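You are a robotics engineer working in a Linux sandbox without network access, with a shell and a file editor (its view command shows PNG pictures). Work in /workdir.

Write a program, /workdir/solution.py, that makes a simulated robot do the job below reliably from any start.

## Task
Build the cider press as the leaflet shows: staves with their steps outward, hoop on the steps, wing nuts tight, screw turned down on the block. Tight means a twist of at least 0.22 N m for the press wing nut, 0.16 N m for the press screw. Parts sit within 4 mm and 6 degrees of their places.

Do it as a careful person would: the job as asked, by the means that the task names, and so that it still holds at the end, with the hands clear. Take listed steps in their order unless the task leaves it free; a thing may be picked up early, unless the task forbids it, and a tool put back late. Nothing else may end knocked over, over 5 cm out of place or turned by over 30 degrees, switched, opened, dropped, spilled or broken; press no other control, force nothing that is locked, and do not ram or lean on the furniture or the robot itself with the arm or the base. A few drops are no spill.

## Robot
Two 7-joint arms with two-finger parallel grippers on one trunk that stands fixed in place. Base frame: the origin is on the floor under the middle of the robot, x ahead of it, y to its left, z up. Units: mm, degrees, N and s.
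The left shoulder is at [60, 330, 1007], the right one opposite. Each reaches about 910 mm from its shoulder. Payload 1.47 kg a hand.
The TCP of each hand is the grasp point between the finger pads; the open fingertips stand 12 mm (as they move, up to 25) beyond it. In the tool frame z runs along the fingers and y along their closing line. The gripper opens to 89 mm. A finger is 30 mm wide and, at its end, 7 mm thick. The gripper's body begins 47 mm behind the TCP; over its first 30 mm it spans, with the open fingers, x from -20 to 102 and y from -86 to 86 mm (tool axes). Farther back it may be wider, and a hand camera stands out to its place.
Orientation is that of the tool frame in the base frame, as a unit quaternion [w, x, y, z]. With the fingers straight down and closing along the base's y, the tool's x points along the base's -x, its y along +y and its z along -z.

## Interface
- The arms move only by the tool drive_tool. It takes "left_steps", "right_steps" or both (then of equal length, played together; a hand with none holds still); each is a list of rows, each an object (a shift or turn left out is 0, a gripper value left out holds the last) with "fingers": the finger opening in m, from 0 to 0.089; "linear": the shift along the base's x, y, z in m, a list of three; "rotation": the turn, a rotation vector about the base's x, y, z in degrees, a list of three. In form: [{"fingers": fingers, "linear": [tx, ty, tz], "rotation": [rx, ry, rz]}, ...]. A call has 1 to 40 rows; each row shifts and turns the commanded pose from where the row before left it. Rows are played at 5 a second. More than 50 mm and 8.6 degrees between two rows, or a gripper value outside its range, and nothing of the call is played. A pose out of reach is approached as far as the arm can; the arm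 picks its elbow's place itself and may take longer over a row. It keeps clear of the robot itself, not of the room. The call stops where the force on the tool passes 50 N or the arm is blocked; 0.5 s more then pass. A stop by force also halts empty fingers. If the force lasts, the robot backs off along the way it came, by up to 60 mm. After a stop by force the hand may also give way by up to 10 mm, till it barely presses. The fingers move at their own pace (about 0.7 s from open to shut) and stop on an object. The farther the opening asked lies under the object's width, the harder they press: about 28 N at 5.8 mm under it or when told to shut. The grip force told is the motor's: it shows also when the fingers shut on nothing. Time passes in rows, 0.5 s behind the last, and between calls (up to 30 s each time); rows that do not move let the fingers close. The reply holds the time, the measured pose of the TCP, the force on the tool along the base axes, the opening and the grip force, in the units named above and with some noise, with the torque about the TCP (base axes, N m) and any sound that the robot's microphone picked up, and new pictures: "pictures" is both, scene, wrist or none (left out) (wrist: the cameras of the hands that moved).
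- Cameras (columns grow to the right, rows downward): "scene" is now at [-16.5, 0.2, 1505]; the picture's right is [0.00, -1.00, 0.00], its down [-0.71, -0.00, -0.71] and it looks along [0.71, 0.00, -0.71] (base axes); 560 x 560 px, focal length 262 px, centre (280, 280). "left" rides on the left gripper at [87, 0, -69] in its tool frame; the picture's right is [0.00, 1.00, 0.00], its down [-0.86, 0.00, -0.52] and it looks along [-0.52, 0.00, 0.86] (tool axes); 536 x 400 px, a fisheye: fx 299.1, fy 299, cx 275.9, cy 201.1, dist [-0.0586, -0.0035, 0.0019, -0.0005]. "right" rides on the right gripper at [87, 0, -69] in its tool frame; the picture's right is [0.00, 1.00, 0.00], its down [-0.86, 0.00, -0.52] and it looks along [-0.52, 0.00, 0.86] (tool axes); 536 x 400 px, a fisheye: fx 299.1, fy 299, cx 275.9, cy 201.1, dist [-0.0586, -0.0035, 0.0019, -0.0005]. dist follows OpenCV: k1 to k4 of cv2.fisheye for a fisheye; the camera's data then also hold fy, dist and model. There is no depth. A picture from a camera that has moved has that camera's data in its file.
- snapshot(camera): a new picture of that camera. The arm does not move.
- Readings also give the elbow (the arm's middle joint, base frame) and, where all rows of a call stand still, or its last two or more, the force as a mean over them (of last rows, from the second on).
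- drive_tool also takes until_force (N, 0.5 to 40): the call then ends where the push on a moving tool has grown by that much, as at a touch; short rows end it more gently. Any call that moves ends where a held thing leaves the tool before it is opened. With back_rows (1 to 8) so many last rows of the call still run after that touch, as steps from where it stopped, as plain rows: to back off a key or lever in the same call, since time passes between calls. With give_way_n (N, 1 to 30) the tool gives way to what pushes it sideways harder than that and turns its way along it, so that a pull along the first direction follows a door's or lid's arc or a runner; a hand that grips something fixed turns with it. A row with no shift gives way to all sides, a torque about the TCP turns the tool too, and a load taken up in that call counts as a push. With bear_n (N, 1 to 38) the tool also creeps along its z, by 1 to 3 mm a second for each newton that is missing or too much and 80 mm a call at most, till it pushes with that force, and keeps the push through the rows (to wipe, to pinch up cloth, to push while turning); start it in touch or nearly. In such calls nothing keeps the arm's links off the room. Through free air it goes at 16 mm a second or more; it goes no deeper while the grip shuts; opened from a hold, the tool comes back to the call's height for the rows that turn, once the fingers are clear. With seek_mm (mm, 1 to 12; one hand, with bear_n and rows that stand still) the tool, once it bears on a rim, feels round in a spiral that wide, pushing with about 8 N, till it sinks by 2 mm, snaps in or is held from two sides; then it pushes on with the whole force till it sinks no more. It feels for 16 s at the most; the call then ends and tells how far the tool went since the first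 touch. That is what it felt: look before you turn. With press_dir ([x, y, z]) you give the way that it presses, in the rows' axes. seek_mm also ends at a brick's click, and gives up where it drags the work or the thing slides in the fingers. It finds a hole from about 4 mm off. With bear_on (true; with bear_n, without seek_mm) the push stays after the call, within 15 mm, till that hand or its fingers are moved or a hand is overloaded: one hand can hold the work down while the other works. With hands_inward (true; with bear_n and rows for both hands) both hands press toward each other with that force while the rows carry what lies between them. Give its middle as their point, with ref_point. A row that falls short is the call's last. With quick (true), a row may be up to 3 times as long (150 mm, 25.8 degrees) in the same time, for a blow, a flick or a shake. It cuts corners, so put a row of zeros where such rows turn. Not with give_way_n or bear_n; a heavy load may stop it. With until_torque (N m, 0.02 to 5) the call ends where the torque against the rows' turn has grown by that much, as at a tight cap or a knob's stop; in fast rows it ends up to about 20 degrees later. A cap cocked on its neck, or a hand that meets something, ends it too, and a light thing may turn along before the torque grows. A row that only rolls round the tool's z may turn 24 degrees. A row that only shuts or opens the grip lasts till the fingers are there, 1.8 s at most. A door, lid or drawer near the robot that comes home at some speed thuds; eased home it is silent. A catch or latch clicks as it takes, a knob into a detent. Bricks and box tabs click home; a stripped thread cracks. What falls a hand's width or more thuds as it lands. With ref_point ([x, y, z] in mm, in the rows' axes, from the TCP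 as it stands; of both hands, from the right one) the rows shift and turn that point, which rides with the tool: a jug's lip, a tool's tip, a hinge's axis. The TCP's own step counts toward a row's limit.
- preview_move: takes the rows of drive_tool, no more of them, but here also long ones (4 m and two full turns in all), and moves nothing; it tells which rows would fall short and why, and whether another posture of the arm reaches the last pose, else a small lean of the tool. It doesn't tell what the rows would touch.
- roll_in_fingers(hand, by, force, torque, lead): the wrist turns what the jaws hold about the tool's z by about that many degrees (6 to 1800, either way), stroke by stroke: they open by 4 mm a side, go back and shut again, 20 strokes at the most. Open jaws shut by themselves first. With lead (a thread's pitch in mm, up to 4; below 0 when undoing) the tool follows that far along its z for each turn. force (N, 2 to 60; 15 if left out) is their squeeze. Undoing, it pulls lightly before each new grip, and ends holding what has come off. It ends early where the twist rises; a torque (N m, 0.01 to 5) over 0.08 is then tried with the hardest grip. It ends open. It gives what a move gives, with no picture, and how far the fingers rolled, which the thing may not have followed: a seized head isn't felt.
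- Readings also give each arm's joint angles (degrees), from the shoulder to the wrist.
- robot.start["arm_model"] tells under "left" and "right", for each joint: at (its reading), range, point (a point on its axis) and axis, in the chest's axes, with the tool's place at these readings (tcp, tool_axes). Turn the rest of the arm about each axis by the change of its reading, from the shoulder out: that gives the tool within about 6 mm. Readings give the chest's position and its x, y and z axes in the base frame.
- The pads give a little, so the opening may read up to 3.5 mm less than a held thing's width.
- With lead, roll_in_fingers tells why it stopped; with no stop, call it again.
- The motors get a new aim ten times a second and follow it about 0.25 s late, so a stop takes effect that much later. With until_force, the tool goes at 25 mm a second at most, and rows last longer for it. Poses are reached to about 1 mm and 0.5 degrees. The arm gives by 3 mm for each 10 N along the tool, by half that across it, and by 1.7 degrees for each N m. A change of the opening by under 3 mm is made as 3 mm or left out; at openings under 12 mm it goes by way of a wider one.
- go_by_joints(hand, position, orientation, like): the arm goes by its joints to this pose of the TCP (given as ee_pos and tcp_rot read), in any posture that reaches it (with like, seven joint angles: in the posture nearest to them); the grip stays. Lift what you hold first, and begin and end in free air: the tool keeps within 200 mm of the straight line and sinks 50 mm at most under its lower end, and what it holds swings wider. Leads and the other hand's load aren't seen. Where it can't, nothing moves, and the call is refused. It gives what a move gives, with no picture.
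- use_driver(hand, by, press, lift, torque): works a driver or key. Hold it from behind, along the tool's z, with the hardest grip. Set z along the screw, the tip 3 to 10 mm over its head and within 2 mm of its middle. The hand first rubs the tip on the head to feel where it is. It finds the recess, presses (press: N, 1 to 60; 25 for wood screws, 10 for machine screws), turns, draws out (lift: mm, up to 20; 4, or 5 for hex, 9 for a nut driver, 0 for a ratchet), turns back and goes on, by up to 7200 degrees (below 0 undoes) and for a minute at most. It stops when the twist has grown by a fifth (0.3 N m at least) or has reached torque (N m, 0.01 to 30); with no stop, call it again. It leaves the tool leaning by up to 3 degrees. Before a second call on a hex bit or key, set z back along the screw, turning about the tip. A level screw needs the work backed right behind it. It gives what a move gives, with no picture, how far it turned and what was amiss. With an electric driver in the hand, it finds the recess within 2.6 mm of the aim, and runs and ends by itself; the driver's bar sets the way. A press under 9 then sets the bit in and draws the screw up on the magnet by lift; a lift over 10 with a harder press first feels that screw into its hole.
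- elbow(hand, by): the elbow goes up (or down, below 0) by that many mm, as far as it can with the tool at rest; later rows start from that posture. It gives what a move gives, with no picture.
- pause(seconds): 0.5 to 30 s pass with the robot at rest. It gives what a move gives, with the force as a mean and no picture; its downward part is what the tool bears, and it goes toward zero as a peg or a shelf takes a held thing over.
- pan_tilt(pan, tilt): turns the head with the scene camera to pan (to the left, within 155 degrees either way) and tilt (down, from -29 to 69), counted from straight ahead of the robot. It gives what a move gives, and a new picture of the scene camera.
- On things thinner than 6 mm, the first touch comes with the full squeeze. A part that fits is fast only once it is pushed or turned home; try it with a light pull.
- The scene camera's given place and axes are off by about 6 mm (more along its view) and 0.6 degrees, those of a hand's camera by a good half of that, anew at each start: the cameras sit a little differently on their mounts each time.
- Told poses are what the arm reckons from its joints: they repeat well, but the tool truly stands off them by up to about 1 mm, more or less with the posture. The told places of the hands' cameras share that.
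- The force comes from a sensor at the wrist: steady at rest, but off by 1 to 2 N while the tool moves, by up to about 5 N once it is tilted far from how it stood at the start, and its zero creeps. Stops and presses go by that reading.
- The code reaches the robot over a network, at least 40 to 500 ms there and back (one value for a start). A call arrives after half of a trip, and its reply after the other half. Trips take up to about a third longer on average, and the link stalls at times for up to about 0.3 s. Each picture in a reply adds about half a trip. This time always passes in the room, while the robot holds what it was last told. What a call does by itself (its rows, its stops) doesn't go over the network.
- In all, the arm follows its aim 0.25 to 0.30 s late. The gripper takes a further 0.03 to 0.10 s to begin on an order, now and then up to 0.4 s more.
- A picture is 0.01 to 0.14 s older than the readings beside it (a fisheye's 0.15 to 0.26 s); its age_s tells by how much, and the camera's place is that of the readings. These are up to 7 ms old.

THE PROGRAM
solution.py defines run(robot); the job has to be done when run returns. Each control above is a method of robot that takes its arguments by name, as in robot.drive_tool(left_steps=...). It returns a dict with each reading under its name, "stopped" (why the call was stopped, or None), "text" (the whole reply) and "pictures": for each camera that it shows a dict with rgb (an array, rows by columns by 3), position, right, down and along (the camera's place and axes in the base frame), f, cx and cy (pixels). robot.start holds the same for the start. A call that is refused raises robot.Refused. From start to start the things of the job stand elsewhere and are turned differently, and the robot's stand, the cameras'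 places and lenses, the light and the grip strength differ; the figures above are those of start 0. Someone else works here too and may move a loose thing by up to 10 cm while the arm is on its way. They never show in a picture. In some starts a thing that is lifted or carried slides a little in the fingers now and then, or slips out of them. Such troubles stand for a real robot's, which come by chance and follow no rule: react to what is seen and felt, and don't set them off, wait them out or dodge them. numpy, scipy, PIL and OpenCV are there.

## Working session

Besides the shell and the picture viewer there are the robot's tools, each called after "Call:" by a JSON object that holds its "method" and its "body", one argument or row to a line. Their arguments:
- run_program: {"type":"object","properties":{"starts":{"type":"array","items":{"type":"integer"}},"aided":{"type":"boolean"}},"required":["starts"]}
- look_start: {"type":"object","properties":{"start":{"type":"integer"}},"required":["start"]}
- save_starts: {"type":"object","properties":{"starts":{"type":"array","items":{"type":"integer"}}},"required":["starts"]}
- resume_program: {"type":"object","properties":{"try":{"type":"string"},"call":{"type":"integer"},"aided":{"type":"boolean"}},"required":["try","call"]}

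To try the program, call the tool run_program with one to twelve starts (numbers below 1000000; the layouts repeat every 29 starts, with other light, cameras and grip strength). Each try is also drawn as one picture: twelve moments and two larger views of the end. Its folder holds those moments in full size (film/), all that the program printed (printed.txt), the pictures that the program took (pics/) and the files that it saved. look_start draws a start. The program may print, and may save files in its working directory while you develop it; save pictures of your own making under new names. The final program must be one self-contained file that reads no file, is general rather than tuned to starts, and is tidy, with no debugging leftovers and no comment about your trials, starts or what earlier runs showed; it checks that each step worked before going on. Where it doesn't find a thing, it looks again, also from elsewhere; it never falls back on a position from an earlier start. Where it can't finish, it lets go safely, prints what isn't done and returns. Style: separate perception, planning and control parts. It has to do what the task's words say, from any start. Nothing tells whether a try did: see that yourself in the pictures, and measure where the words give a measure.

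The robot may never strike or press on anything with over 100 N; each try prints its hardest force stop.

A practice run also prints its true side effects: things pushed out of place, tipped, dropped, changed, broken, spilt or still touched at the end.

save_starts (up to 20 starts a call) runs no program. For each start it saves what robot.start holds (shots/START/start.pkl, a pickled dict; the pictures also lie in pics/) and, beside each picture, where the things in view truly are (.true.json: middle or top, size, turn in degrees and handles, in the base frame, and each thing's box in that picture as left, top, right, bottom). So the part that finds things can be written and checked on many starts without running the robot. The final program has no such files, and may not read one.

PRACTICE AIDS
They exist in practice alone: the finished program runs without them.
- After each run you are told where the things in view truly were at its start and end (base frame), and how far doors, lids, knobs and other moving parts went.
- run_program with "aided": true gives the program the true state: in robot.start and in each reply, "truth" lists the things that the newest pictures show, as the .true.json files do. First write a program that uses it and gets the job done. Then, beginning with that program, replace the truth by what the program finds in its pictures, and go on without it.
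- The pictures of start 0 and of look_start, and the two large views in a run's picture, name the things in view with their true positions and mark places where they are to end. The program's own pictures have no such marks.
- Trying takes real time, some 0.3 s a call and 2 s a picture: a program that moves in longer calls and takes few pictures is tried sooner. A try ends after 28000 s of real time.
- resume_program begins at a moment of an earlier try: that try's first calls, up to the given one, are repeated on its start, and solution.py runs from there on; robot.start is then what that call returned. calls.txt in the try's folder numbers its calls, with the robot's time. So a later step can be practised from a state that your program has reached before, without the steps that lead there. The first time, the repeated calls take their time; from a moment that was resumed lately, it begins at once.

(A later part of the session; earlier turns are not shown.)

View /workdir/v/b.png

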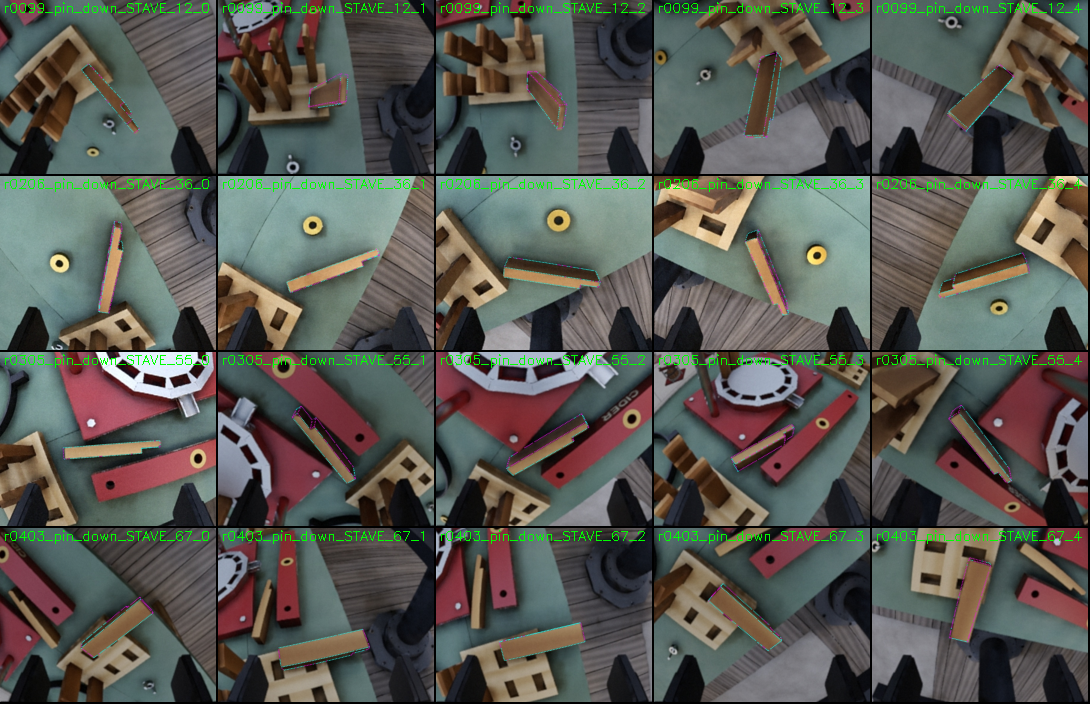

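View /workdir/v/a.png

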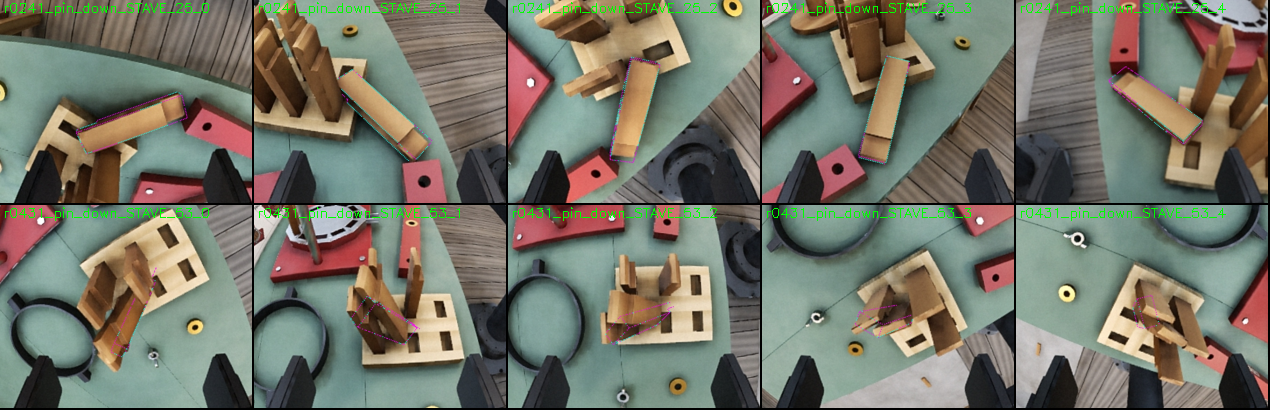

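```bash
cd /workdir && wc -l src/*.py && cat src/a_geometry.py src/b_shapes.py
```

```text
   272 src/a_geometry.py
    87 src/b_shapes.py
   249 src/c_camera.py
    54 src/d_calibrate.py
   217 src/e_search.py
   178 src/f_bench.py
   472 src/g_planning.py
   166 src/h_control.py
    92 src/i_lookout.py
   212 src/j_handler.py
   115 src/k_fork.py
   140 src/l_job.py
  2254 total
"""Build the cider press: staves, hoop, block, crossbeam, collars, wing nuts and screw.

The file has five parts: geometry, the shapes of the parts, perception, planning and control.
Lengths are in mm, angles in degrees, and a pose is a 4 x 4 matrix in the robot's base frame.
"""
import collections
import contextlib
import copy
import functools
import itertools

import cv2
import numpy as np
from scipy.ndimage import distance_transform_edt, gaussian_filter
from scipy.spatial import ConvexHull
from scipy.spatial.transform import Rotation

# ======================================================================================
# Geometry
# ======================================================================================

UP = np.array([0.0, 0.0, 1.0])


def shift(x=0.0, y=0.0, z=0.0):
    pose = np.eye(4)
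    pose[:3, 3] = x, y, z
    return pose


def spin(x=0.0, y=0.0, z=0.0):
    """The turn by a rotation vector in degrees."""
    pose = np.eye(4)
    pose[:3, :3] = cv2.Rodrigues(np.radians([x, y, z], dtype=float))[0]
    return pose


def inverse(pose):
    back = np.eye(4)
    back[:3, :3] = pose[:3, :3].T
    back[:3, 3] = -pose[:3, :3].T @ pose[:3, 3]
    return back


def carry(pose, points):
    return np.asarray(points, float) @ pose[:3, :3].T + pose[:3, 3]


def moved(pose, by):
    """The pose shifted along the base axes."""
    return shift(*by) @ pose


def level_with(pose, other):
    """The pose at the height of another."""
    return moved(pose, (other[2, 3] - pose[2, 3]) * UP)


def nudged(pose, step, about=None):
    """The pose shifted by step[:3] and turned by step[3:] about a point, along the base axes."""
    about = pose[:3, 3] if about is None else np.asarray(about, float)
    return shift(*(about + step[:3])) @ spin(*step[3:]) @ shift(*-about) @ pose


def turn_between(a, b):
    """Rotation vector, in base axes, that takes the axes of pose a to those of pose b."""
    return Rotation.from_matrix(b[:3, :3] @ a[:3, :3].T).as_rotvec(degrees=True)


def blend(a, b, share):
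    return nudged(a, share * np.r_[b[:3, 3] - a[:3, 3], turn_between(a, b)])


def heading(pose):
    return np.degrees(np.arctan2(pose[1, 0], pose[0, 0]))


def lean(pose):
    """Angle between the pose's z axis and the vertical."""
    return np.degrees(np.arccos(np.clip(pose[2, 2], -1, 1)))


def tilt_of(direction):
    """The rotation vector of the shortest turn from straight down to a direction."""
    axis = np.cross(-UP, direction)
    return axis * np.degrees(np.arctan2(np.linalg.norm(axis), -direction[2])) / (np.linalg.norm(axis) + 1e-9)


def wrap(angle, period=360):
    return (angle + period / 2) % period - period / 2


def toward(angle):
    return np.array([np.cos(np.radians(angle)), np.sin(np.radians(angle)), 0.0])


def spaced(half, step):
    """Middles of equal pieces, about one step long, of the stretch from -half to half."""
    count = max(1, int(round(2 * half / step)))
    return ((np.arange(count) + 0.5) / count * 2 - 1) * half


class Box:
    """A cuboid between given limits along the axes of the frame `at`."""

    def __init__(self, x, y, z, stuff, at=np.eye(4)):
        limits = np.array([x, y, z], float)
        self.half = np.abs(limits[:, 1] - limits[:, 0]) / 2
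        self.pose = at @ shift(*limits.mean(1))
        self.stuff = stuff

    def distance(self, points):
        over = np.abs(points) - self.half
        return np.linalg.norm(np.maximum(over, 0), axis=-1) + np.minimum(over.max(-1), 0)

    def hit(self, eye, rays):
        """How far along each ray the body begins (infinite for a miss)."""
        rays = np.where(np.abs(rays) < 1e-9, 1e-9, rays)
        a, b = (-self.half - eye) / rays, (self.half - eye) / rays
        near, far = np.minimum(a, b).max(-1), np.maximum(a, b).min(-1)
        return np.where((near < far) & (near > 0), near, np.inf)

    def edges(self, eye, step):
        """Points on the edges, with the edges' directions."""
        points, along = [], []
        for axis in range(3):
            run = spaced(self.half[axis], step)
            for signs in itertools.product((-1, 1), repeat=2):
                corner = np.insert(np.array(signs, float), axis, 0) * self.half
                points.append(corner + np.outer(run, np.eye(3)[axis]))
                along.append(np.tile(np.eye(3)[axis], (len(run), 1)))
        return np.vstack(points), np.vstack(along)

    def skin(self, step):
        axes = [np.linspace(-h, h, int(2 * h / step) + 2) for h in self.half]
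        grid = np.stack(np.meshgrid(*axes), -1).reshape(-1, 3)
        return grid[self.distance(grid) > -1e-6]


class Tube:
    """A cylinder, with or without a bore, along the z axis of the frame `at`."""

    def __init__(self, radius, z, stuff, bore=0.0, at=np.eye(4)):
        self.radius, self.bore, self.stuff = radius, bore, stuff
        self.half = np.array([radius, radius, abs(z[1] - z[0]) / 2])
        self.pose = at @ shift(z=np.mean(z))

    def distance(self, points):
        r = np.hypot(points[..., 0], points[..., 1])
        side = np.maximum(r - self.radius, self.bore - r) if self.bore else r - self.radius
        end = np.abs(points[..., 2]) - self.half[2]
        return np.hypot(np.maximum(side, 0), np.maximum(end, 0)) + np.minimum(np.maximum(side, end), 0)

    def hit(self, eye, rays):
        rise = np.where(np.abs(rays[:, 2]) < 1e-9, 1e-9, rays[:, 2])
        far = (np.sign(eye[2]) * self.half[2] - eye[2]) / rise
        r = np.linalg.norm(eye[:2] + far[:, None] * rays[:, :2], axis=1)
        near = np.where((far > 0) & (r <= self.radius) & (r >= self.bore), far, np.inf)
        a, b = (rays[:, :2] ** 2).sum(1) + 1e-12, rays[:, :2] @ eye[:2]
        for radius, sign in ((self.radius, -1), (self.bore, 1)):
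            root = b * b - a * (eye[:2] @ eye[:2] - radius ** 2)
            far = (-b + sign * np.sqrt(np.maximum(root, 0))) / a
            on_wall = (root > 0) & (far > 0) & (np.abs(eye[2] + far * rise) <= self.half[2])
            near = np.where(on_wall, np.minimum(near, far), near)
        return near

    def circle(self, radius, step):
        angle = np.pi * spaced(1, min(step / (np.pi * radius), 0.1))
        return np.column_stack([np.cos(angle), np.sin(angle), 0 * angle])

    def edges(self, eye, step):
        """Points on the rims and on the two outlines as seen from the eye."""
        points, along = [], []
        for radius in filter(None, (self.radius, self.bore)):
            ring = self.circle(radius, step)
            for z in (-self.half[2], self.half[2]):
                points.append(radius * ring + z * UP)
                along.append(np.cross(UP, ring))
        away = np.hypot(eye[0], eye[1])
        if away > 1.5 * self.radius:
            run = spaced(self.half[2], step)
            for sign in (-1, 1):
                angle = np.degrees(np.arctan2(eye[1], eye[0]) + sign * np.arccos(self.radius / away))
                points.append(self.radius * toward(angle) + np.outer(run, UP))
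                along.append(np.tile(UP, (len(run), 1)))
        return np.vstack(points), np.vstack(along)

    def skin(self, step):
        levels = np.linspace(-self.half[2], self.half[2], int(2 * self.half[2] / step) + 2)
        points = [self.radius * self.circle(self.radius, step) + z * UP for z in levels]
        for radius in np.arange(self.bore or step / 2, self.radius, step):
            points += [radius * self.circle(radius, step) + z * UP for z in levels[[0, -1]]]
        return np.vstack(points)


class Shape:
    """A rigid body made of boxes and tubes.

    Of a plain one a camera sees only the outline. A turn about z by the period leaves it as it was.
    """

    def __init__(self, *pieces, plain=False, period=360):
        self.pieces, self.plain, self.period = pieces, plain, period
        self.into = [inverse(piece.pose) for piece in pieces]
        corners = np.array([carry(piece.pose, piece.half * list(itertools.product((-1, 1), repeat=3))) for piece in pieces])
        self.lows, self.highs = corners.min(1), corners.max(1)
        self.middle, self.extent = (self.highs.max(0) + self.lows.min(0)) / 2, (self.highs.max(0) - self.lows.min(0)) / 2
        self.size = np.linalg.norm(corners - self.middle, axis=-1).max()
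        self.skins = {}

    def skin(self, step=6.0):
        """Points all over the surface, about one step apart, and up to twice that on large pieces."""
        if step not in self.skins:
            points = np.vstack([carry(piece.pose, piece.skin(step * np.clip(np.median(piece.half) / 15, 1, 2)))
                                for piece in self.pieces])
            self.skins[step] = points[self.distance(points) > -1]
        return self.skins[step]

    def gap(self, points, far):
        """Distance to the nearest of the points, or `far` if none is nearer."""
        points = points[(np.abs(points - self.middle) < self.extent + max(far, 0)).all(1)]
        if len(points):
            apart = np.maximum(points.min(0) - self.highs, self.lows - points.max(0)).max(1)
            for k in np.argsort(apart):
                if apart[k] < max(far, 0):
                    far = min(far, self.pieces[k].distance(carry(self.into[k], points)).min())
        return far

    def levelled(self, pose):
        """The pose turned about the middle, as little as can be, so that the body could rest on a level top."""
        hull = ConvexHull(self.skin(3.0))
        normals, offsets, middle = hull.equations[:, :3], hull.equations[:, 3], hull.points.mean(0)
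        feet = middle - (normals @ middle + offsets)[:, None] * normals
        downs = normals[(feet @ normals.T + offsets).max(1) < 0.05] @ pose[:3, :3].T
        return nudged(pose, np.r_[0, 0, 0, -tilt_of(downs[downs[:, 2].argmin()])], carry(pose, self.middle))

    def rest(self, pose):
        """The levelled pose, resting on z = 0 with its middle over the origin."""
        pose = self.levelled(pose)
        return moved(pose, -np.r_[carry(pose, self.middle)[:2], carry(pose, self.skin(3.0))[:, 2].min()])

    def placed(self, pose):
        """The pieces, set at a pose, to build a larger shape from."""
        pieces = [copy.copy(piece) for piece in self.pieces]
        for piece in pieces:
            piece.pose = pose @ piece.pose
        return pieces

    def distance(self, points):
        return np.min([piece.distance(carry(into, points)) for piece, into in zip(self.pieces, self.into)], axis=0)

    def hit(self, eye, rays):
        """Distance to the body along each of the unit rays, and what it is made of there."""
        depth, stuff = np.full(len(rays), np.inf), np.full(len(rays), '', object)
        to_middle = self.middle - eye
        close = np.flatnonzero(to_middle @ to_middle - (rays @ to_middle) ** 2 < self.size ** 2)
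        if len(close):
            each = np.array([piece.hit(carry(into, eye), rays[close] @ into[:3, :3].T)
                             for piece, into in zip(self.pieces, self.into)])
            depth[close] = each.min(0)
            stuff[close] = np.array([piece.stuff for piece in self.pieces], object)[each.argmin(0)]
        return depth, stuff

    def edges(self, eye, step):
        """Points and directions of the edges; pieces of no stuff take up room but show none."""
        points, along = [], []
        for piece, into in zip(self.pieces, self.into):
            if piece.stuff:
                p, d = piece.edges(carry(into, eye), step)
                points.append(carry(piece.pose, p))
                along.append(d @ piece.pose[:3, :3].T)
        return np.vstack(points), np.vstack(along)


# ======================================================================================
# Shapes: each part has its origin in the middle of its underside, with z up
# ======================================================================================

def both(half):
    return -half, half


ROUND = 1       # the period of a shape that is alike all round
TRAY, SLOT_FLOOR, SLOT_RING = 40.0, 20.0, 70.0
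POST_SPAN, SHOULDER, POST_TOP = 122.0, 190.0, 242.0
STAVE_HEIGHT, STEP_HEIGHT = 120.0, 96.0

PRESS = Shape(
    Box(both(99), both(144), (0, 19), 'red'),
    Tube(92, (19, TRAY - 0.1), None),
    Box((-119, -88), both(12), (25, TRAY), None),
    *[Box((62.35, 77.65), both(14.6), (TRAY - 0.2, TRAY), 'dark', spin(z=a)) for a in range(0, 360, 30)],
    *[Tube(radius, z, stuff, at=shift(y=side * POST_SPAN)) for side in (-1, 1)
      for radius, z, stuff in ((8.5, (19, SHOULDER), None), (5, (SHOULDER, POST_TOP), 'steel'))], period=180)
STAVE = Shape(Box(both(7), both(14), (0, STEP_HEIGHT), 'wood'),
              Box((-7, 1), both(14), (STEP_HEIGHT, STAVE_HEIGHT), 'wood'))
RACK = Shape(Box(both(68), both(54), (0, 20), 'wood'))
HOOP = Shape(Tube(77, (0, 22), 'dark', bore=73.6),
             Box(both(6.6), (76, 102), (1, 22), 'dark'), Box(both(6.6), (-102, -76), (1, 22), 'dark'), period=180)
BLOCK = Shape(Tube(59, (0, 16), 'wood'), Tube(18, (16, 126), 'wood'), Tube(13.8, (126, 130), 'steel'), period=ROUND)
BEAM = Shape(Box(both(17.9), both(142), (0, 26), 'red'),
             Tube(12.9, (25.9, 26.1), 'brass', bore=6.9), Tube(6.9, (25.9, 26.1), 'dark'),
             *[Tube(5.8, (25.9, 26.1), 'dark', at=shift(y=side * POST_SPAN)) for side in (-1, 1)], period=180)
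COLLAR = Shape(Tube(13, (0, 8), 'brass', bore=5.6), period=ROUND)
NUT = Shape(Tube(9, (0, 10), 'steel', bore=5.3),
            Box((8.8, 19), both(1.9), (4, 23.6), 'steel'), Box((-19, -8.8), both(1.9), (4, 23.6), 'steel'),
            period=180)
SCREW = Shape(Tube(5.9, (0, 87), 'steel'), Tube(10.9, (87, 105), 'dark'),
              Tube(6.4, both(35.7), 'dark', at=shift(z=96) @ spin(y=90)), period=180)
STAND = Shape(Tube(30, (0, 5.3), 'wood'), Tube(18, (5.3, 42), 'wood'), period=ROUND)
LEAFLET = Shape(Box((0, 2), both(210), (0, 301), 'print', spin(y=28.8)), Box((0, 191), both(210), (0, 2), 'print'))

IN_RACK = [(STAVE, shift(x, y, 6)) for x in (46, 0, -46) for y in (-26, 26)]
IN_STAND = [(SCREW, shift(z=9))]
FULL_RACK = Shape(*RACK.pieces, *[piece for shape, at in IN_RACK for piece in shape.placed(at)])
FULL_STAND = Shape(*STAND.pieces, *[piece for shape, at in IN_STAND for piece in shape.placed(at)], period=180)
CONTENTS = {FULL_RACK: (RACK, IN_RACK), FULL_STAND: (STAND, IN_STAND)}
BERTHS = dict(CONTENTS.values())


def fingertip(opening):
    """How far the fingertips stand beyond the TCP; they swing on links of 55 mm."""
    return np.sqrt(55 ** 2 - (opening / 2 - 9) ** 2) - 29.9


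def gripper(opening):
    """The hand in the tool frame."""
    return gripper_in_whole_mm(round(opening))


@functools.lru_cache(maxsize=None)
def gripper_in_whole_mm(opening):
    gap, tip = opening / 2, fingertip(opening)
    pieces = [Box((-22, 28), both(44), (-95, -47), None), Box((-33, 36), both(15), (-155, -85), None),
              Box((-55, -26), both(17.5), (-118, -83), None), Box((28, 73), both(6), (-130, -90), None),
              Tube(55, (-280, -155), None)]
    for side in (-1, 1):
        pieces += [Tube(27, (-85, -47), None, at=shift(2, side * 24)), Tube(35, (-155, -85), None, at=shift(1, side * 14)),
                   Box(both(15), (side * gap, side * (gap + 7)), (tip - 45, tip), 'dark'),
                   Box(both(15), (side * (gap + 2), side * (gap + 13)), (tip - 50, tip - 12), None),
                   Box(both(16), (side * (gap + 2), side * (gap + 30)), (tip - 72, tip - 40), None),
                   Box(both(9), (side * 20, side * (56 + gap * 0.67)), (-75, -34), None)]
    return Shape(*pieces)


def fingers(opening):
    """The ends of the two fingers, as the hand's camera sees them."""
    gap, tip = opening / 2, fingertip(opening)
    pieces = [Box(both(20), both(90), (-90, tip - 38), None)]
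    for side in (-1, 1):
        pieces += [Box((-15, 13), (side * gap, side * (gap + 2)), (tip - 36, tip - 1.9), 'dark'),
                   Box(both(15), (side * (gap + 2), side * (gap + 7.5)), (tip - 15, tip - 2.2), 'dark'),
                   Box(both(15), (side * (gap + 2), side * (gap + 12)), (tip - 38, tip - 15), None)]
    return Shape(*pieces, plain=True)


@functools.lru_cache(maxsize=None)
def whole_hand(opening):
    return Shape(*gripper(opening).pieces, Box((73, 105), both(15), (-95, -65), None))
```

```bash
cd /workdir && cat src/c_camera.py src/d_calibrate.py
```

```text
# ======================================================================================
# Perception: pictures, and fitting a shape's edges to them
# ======================================================================================

GAMMA = 2.2
WORK_AREA = ((470, 1010), (-600, 600))      # the stretch of x and y that the arms can work in


class Mount:
    """What is learnt about one camera: its error of place and its colour cast."""

    def __init__(self):
        self.told = np.eye(4)       # the camera in the tool frame, as the robot tells it
        self.error = np.eye(4)      # the true camera in the frame of the told one
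        self.table = None           # the table's tints


class Picture:
    """One picture with its lens and its place."""

    def __init__(self, data, mount, opening=None):
        self.light = cv2.GaussianBlur((np.asarray(data['rgb'], np.float32) / 255) ** GAMMA, (0, 0), 0.6)
        self.lights = [self.light]
        self.mount, self.opening = mount, opening
        self.told = shift(*data['position'])
        axes = np.column_stack([data['right'], data['down'], data['along']])
        self.told[:3, :3] = Rotation.from_matrix(axes).as_matrix()
        self.focal = np.array([data['f'], data.get('fy', data['f'])])
        self.centre = np.array([data['cx'], data['cy']])
        self.fisheye = data.get('dist') if data.get('model') == 'fisheye' else None
        self.size = np.array(self.light.shape[1::-1])
        self._colours = None

    @property
    def pose(self):
        return self.told @ self.mount.error

    @property
    def tool(self):
        return self.told @ inverse(self.mount.told)

    def steadied(self, other):
        """The picture with only those edges that another has at the same pixels: what rides with the hand."""
        picture = copy.copy(self)
        picture.lights = [self.light, other.light]
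        return picture

    def lens(self, points):
        """Pixels of points that are given in the camera's frame."""
        if self.fisheye is None:
            return points[..., :2] / np.maximum(points[..., 2:], 1) * self.focal + self.centre
        off = np.hypot(points[..., 0], points[..., 1]) + 1e-9
        angle = np.minimum(np.arctan2(off, points[..., 2]), 1.5)
        bent = angle * np.polyval([*self.fisheye[::-1], 1], angle ** 2)
        return points[..., :2] * (bent / off)[..., None] * self.focal + self.centre

    def project(self, points):
        return self.lens(carry(inverse(self.pose), points))

    def rays(self, pixels):
        """Unit rays through pixels, in the camera's frame."""
        flat = (pixels - self.centre) / self.focal
        bent = np.linalg.norm(flat, axis=-1, keepdims=True) + 1e-9
        angle = np.arctan(bent) if self.fisheye is None else bent
        for _ in range(0 if self.fisheye is None else 6):
            angle = bent / np.polyval([*self.fisheye[::-1], 1], angle ** 2)
        return np.concatenate([flat / bent * np.sin(angle), np.cos(angle)], -1)

    def shows(self, pixels, border=4):
        inside = ((pixels > border) & (pixels < self.size - 1 - border)).all(-1)
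        return inside if self.fisheye is None else inside & (np.linalg.norm(pixels - self.size / 2, axis=-1) < 285)

    def hand(self):
        """The camera's own gripper, as a (shape, pose) in the way of its view."""
        return [] if self.opening is None else [(gripper(self.opening), self.tool)]

    def tints(self):
        """Per pixel: the log ratios of red and blue to green, and the log brightness."""
        logs = np.log(self.light + 0.004) / GAMMA
        return np.dstack([logs[..., 0] - logs[..., 1], logs[..., 2] - logs[..., 1], logs.mean(-1)])

    def free(self, blockers=()):
        """Per pixel: 1 where neither the hand nor one of the blockers covers the view."""
        pace = 4
        grid = np.stack(np.meshgrid(*[np.arange(0.0, n + pace, pace) for n in self.size]), -1)
        rays = self.rays(grid).reshape(-1, 3)
        free = self.shows(grid, -2 * pace).ravel()
        for shape, pose in [*self.hand(), *blockers]:
            back = inverse(pose) @ self.pose
            free[free] = np.isinf(shape.hit(back[:3, 3], rays[free] @ back[:3, :3].T)[0])
        free = cv2.erode(free.reshape(grid.shape[:2]).astype(np.float32), np.ones((3, 3)))
        return np.kron(free, np.ones((pace, pace), np.float32))[pace // 2:, pace // 2:][:self.size[1], :self.size[0]]

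    def colours(self):
        """How much each pixel looks like each stuff, from 0 to 1."""
        if self._colours is None:
            red, blue, bright = np.moveaxis(self.tints() - self.mount.table, -1, 0)
            table = ramp(np.hypot(red, 0.7 * blue), 0.1, 0.05)
            around = [cv2.resize(cv2.GaussianBlur(cv2.resize(a, None, fx=0.25, fy=0.25, interpolation=cv2.INTER_AREA),
                                                  (0, 0), 10), tuple(self.size))
                      for a in ((table + 1e-3) * bright, table + 1e-3)]
            bright = bright - around[0] / around[1]
            painted = ramp(red + 1.3 * blue, 0.3, 0.5) * ramp(red, 0.35, 0.55)
            warm = ramp(red, 0.1, 0.2) * ramp(blue - 0.15 * red, -0.07, -0.2) * (1 - painted)
            plain = (1 - warm) * (1 - painted)
            grey = np.clip(red + blue, 0, 0.4)
            dark = np.maximum(ramp(0.8 * grey - bright, 0.6, 0.9), ramp(grey, 0.1, 0.2) * ramp(bright, 0.1, -0.1))
            steel = np.maximum(ramp(bright + 0.7 * grey, 0.3, 0.5), 0.7 * ramp(grey, 0.1, 0.2))
            self._colours = {'table': table, 'print': 1 - table, 'wood': warm, 'brass': warm, 'red': painted,
                             'dark': plain * dark, 'steel': plain * steel}
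        return self._colours


def ramp(value, none, full):
    return np.clip((value - none) / (full - none), 0, 1)


def sample(image, pixels):
    pixels = pixels.astype(np.float32)
    return cv2.remap(image, pixels[..., 0], pixels[..., 1], cv2.INTER_LINEAR, borderMode=cv2.BORDER_REPLICATE)


class Outline:
    """The edges of a shape that one picture should show, and where they are found in it."""
    PACE = 0.5

    def __init__(self, picture, shape, pose, blockers=(), spacing=2.5):
        self.picture = picture
        local = inverse(picture.pose) @ pose
        eye = inverse(local)[:3, 3]
        points, along = shape.edges(eye, spacing * np.linalg.norm(eye - shape.middle) / picture.focal[0])
        self.points, self.along = points, along
        pixels, normal, length = self.project(local)
        far = np.linalg.norm(points - eye, axis=1)
        rays = picture.rays(np.vstack([pixels + k * normal for k in (0, -0.7, 0.7, -2.5, 2.5)]))
        count = len(points)
        depth, stuff = (a.reshape(3, count) for a in shape.hit(eye, rays[:3 * count] @ local[:3, :3]))
        depth = np.minimum(depth, 1e5)
        crease = np.abs(depth[1] + depth[2] - 2 * far) > 0.25 * far / picture.focal[0]
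        crease = depth[1:].max(0) == 1e5 if shape.plain else crease | (stuff[1] != stuff[2])
        keep = (depth[0] > far - 0.5) & crease & picture.shows(pixels)
        share = np.minimum(length * far / picture.focal[0], 1)      # an edge seen end on counts for less
        keep &= np.diff(np.floor(np.cumsum(share)), prepend=0) > 0
        for other, other_pose in blockers:
            back = inverse(other_pose) @ picture.pose
            hidden = other.hit(back[:3, 3], rays[3 * count:] @ back[:3, :3].T)[0].reshape(2, count)
            keep &= hidden.min(0) > far - 6
        self.keep = keep  # DEV
        self.points, self.along = points[keep], along[keep]
        self.found = self.normal = np.zeros((keep.sum(), 2))
        self.strength = np.zeros(keep.sum())

    def project(self, local):
        """Pixels, edge normals and pixels per mm of edge, for a pose in the camera's frame."""
        pixels = self.picture.lens(carry(local, self.points))
        run = (self.picture.lens(carry(local, self.points + 0.1 * self.along)) - pixels) / 0.1
        length = np.linalg.norm(run, axis=1) + 1e-9
        return pixels, run[:, ::-1] * [1, -1] / length[:, None], length

    def scan(self, local, reach):
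        """Colour contrast along each edge normal, out to `reach` pixels either way."""
        self.found, self.normal, _ = self.project(local)
        steps = np.arange(-reach - 0.5, reach + 0.51, self.PACE)
        lines = self.found[:, None] + steps[:, None] * self.normal[:, None]
        run = self.normal[:, None, ::-1] * [1, -1]
        contrasts = []
        for image in self.picture.lights:
            light = sum(sample(image, lines + k * run) for k in (-1, 0, 1)) / 3
            slope = np.linalg.norm(light[:, 2:] - light[:, :-2], axis=-1)
            contrasts.append(slope * 100 / GAMMA / (light.mean((1, 2))[:, None] + 0.15 ** GAMMA * 2))
        return np.min(contrasts, axis=0)

    def match(self, local, reach):
        """Moves each edge point onto the clearest edge near it."""
        slope = self.scan(local, reach)
        steps = np.arange(-reach, reach + 0.01, self.PACE)[1:-1]
        before, here, after = slope[:, :-2], slope[:, 1:-1], slope[:, 2:]
        peak = (here > before) & (here >= after)
        best = (peak * np.sqrt(here) * np.exp(-1.5 * (steps / reach) ** 2)).argmax(1)
        before, here, after, peak = (a[np.arange(len(best)), best] for a in (before, here, after, peak))
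        fine = np.clip((before - after) / np.minimum(2 * (before - 2 * here + after), -1e-6), -1, 1)
        self.found = self.found + (steps[best] + self.PACE * fine)[:, None] * self.normal
        self.strength = peak * np.clip((here - 3) / 9, 0, 1)

    def misses(self, local):
        return ((self.picture.lens(carry(local, self.points)) - self.found) * self.normal).sum(1)


class Fit:
    """Finds the numbers x for which outlines lie best on their pictures' edges.

    place(x) gives each outline's pose in its camera's frame, and spread is how far from 0
    each number is expected to lie.
    """

    def __init__(self, outlines, place, spread):
        self.used = [k for k, outline in enumerate(outlines) if len(outline.points) > 3]
        self.outlines, self.place = outlines, place
        self.spread = np.array(spread, float)
        self.x, self.error = np.zeros(len(spread)), self.spread
        self.support = self.count = 0

    def each(self, x):
        poses = self.place(x)
        return [(self.outlines[k], poses[k]) for k in self.used]

    def misses(self, x):
        return np.concatenate([outline.misses(pose) for outline, pose in self.each(x)])

    def slopes(self):
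        here = self.misses(self.x)
        return here, np.column_stack([(self.misses(self.x + 0.01 * unit) - here) / 0.01
                                      for unit in np.eye(len(self.x))])

    def search(self, reach=14):
        """Tries many values within the spread for the one with most contrast under the edges."""
        if self.used:
            contrast = np.vstack([outline.scan(pose, reach) for outline, pose in self.each(self.x)])
            contrast = np.sqrt(np.minimum(contrast, 30))
            slopes = self.slopes()[1]
            some = np.arange(0, len(slopes), 1 + len(slopes) // 400)
            dice, best = np.random.default_rng(0), np.zeros(len(self.x))
            for share in (1.0, 0.3):
                tries = np.vstack([best, best + dice.normal(size=(2500, len(best))) * self.spread * share])
                at = np.rint((tries @ slopes[some].T + reach) / Outline.PACE).astype(int)
                score = contrast[some, np.clip(at, 0, contrast.shape[1] - 1)].mean(1)
                best = tries[(score - 0.02 * ((tries / self.spread) ** 2).sum(1)).argmax()]
            self.x = self.x + best
        return self

    def settle(self, reaches=(3, 2.5, 2, 2)):
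        """Robust least squares; a reach of 0 keeps the edges that were matched before."""
        for reach in reaches if self.used else ():
            for outline, pose in self.each(self.x) if reach else ():
                outline.match(pose, reach)
            strength = np.concatenate([self.outlines[k].strength for k in self.used])
            misses, slopes = self.slopes()
            step = np.zeros(len(self.x))
            for scale in (2.0, 1.0, 0.6, 0.6):
                weight = strength / (1 + ((misses + slopes @ step) / scale) ** 2)
                normal = slopes.T @ (slopes * weight[:, None]) + np.diag(self.spread ** -2)
                step = -np.linalg.solve(normal, slopes.T @ (weight * misses) + self.x / self.spread ** 2)
            self.x = self.x + step
            self.error = np.sqrt(np.diag(np.linalg.inv(normal)))
            self.count = len(strength)
            self.support = np.mean(strength * (np.abs(misses + slopes @ step) < 0.9))
        return self


def learn_table_colour(pictures, height):
    """Most of the table top is bare, so its commonest tint is its own."""
    spots = np.array([[x, y, height] for x in np.arange(*WORK_AREA[0], 8) for y in np.arange(*WORK_AREA[1], 8)])
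    for mount in {id(p.mount): p.mount for p in pictures}.values():
        views = [(p, p.project(spots)) for p in pictures if p.mount is mount]
        tints = [sample(p.tints(), pixels[None])[0] for p, pixels in views]
        seen = [p.shows(pixels) & (sample(p.free(), pixels[None])[0] > 0.5) for p, pixels in views]
        weight = np.concatenate([(1 / np.maximum(sum(seen), 1))[shown] for shown in seen])
        tints = np.vstack([tint[shown] for tint, shown in zip(tints, seen)])
        near = np.linalg.norm(tints[::len(tints) // 200, None, :2] - tints[:, :2], axis=-1) < 0.06
        mount.table = np.median(tints[near[(near @ weight).argmax()]], axis=0)


def small_move(x):
    return shift(*x[:3]) @ spin(*x[3:6])


def calibrate(pictures, press):
    """Finds the hand cameras' errors of place, and with them the true pose of the press.

    Each picture shows the press, which stands still, and the fingers, which ride with the camera.
    """
    mounts = list({id(p.mount): p.mount for p in pictures}.values())
    on_press, on_hand = [], []
    for picture in pictures:
        back = inverse(picture.pose)
        for group, shape, pose, blockers, spread, enough in (
                (on_press, PRESS, press, picture.hand(), [4, 4, 4, 0.4, 0.4, 0.4], 200),
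                (on_hand, fingers(picture.opening), picture.tool, [], [3, 3, 3, 0.05, 0.05, 0.05], 60)):
            outline = Outline(picture, shape, pose, blockers)
            fit = Fit([outline], lambda x: [back @ nudged(pose, x)], spread).search(reach=28).settle()
            if fit.support > 0.6 and fit.count > enough:
                group.append(outline)
    if any(sum(o.picture.mount is mount for o in group) < 2 for mount in mounts for group in (on_press, on_hand)):
        return None

    def unpack(x):
        errors = {id(m): small_move(x[4 + 6 * k:]) for k, m in enumerate(mounts)}
        return nudged(press, np.r_[x[:3], 0, 0, x[3]]), errors, x[4 + 6 * len(mounts):].reshape(-1, 3)

    def place(x):
        pose, errors, wobble = unpack(x)
        return ([inverse(moved(o.picture.told, w) @ errors[id(o.picture.mount)]) @ pose
                 for o, w in zip(on_press, wobble)]
                + [inverse(o.picture.mount.told @ errors[id(o.picture.mount)]) for o in on_hand])

    spread = [30, 30, 30, 10] + [5, 5, 5, 0.6, 0.6, 0.6] * len(mounts) + [0.15] * 3 * len(on_press)
    fit = Fit(on_press + on_hand, place, spread).settle((0, 0, 0, 0))
    pose, errors, _ = unpack(fit.x)
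    for mount in mounts:
        mount.error = errors[id(mount)]
    return pose
```

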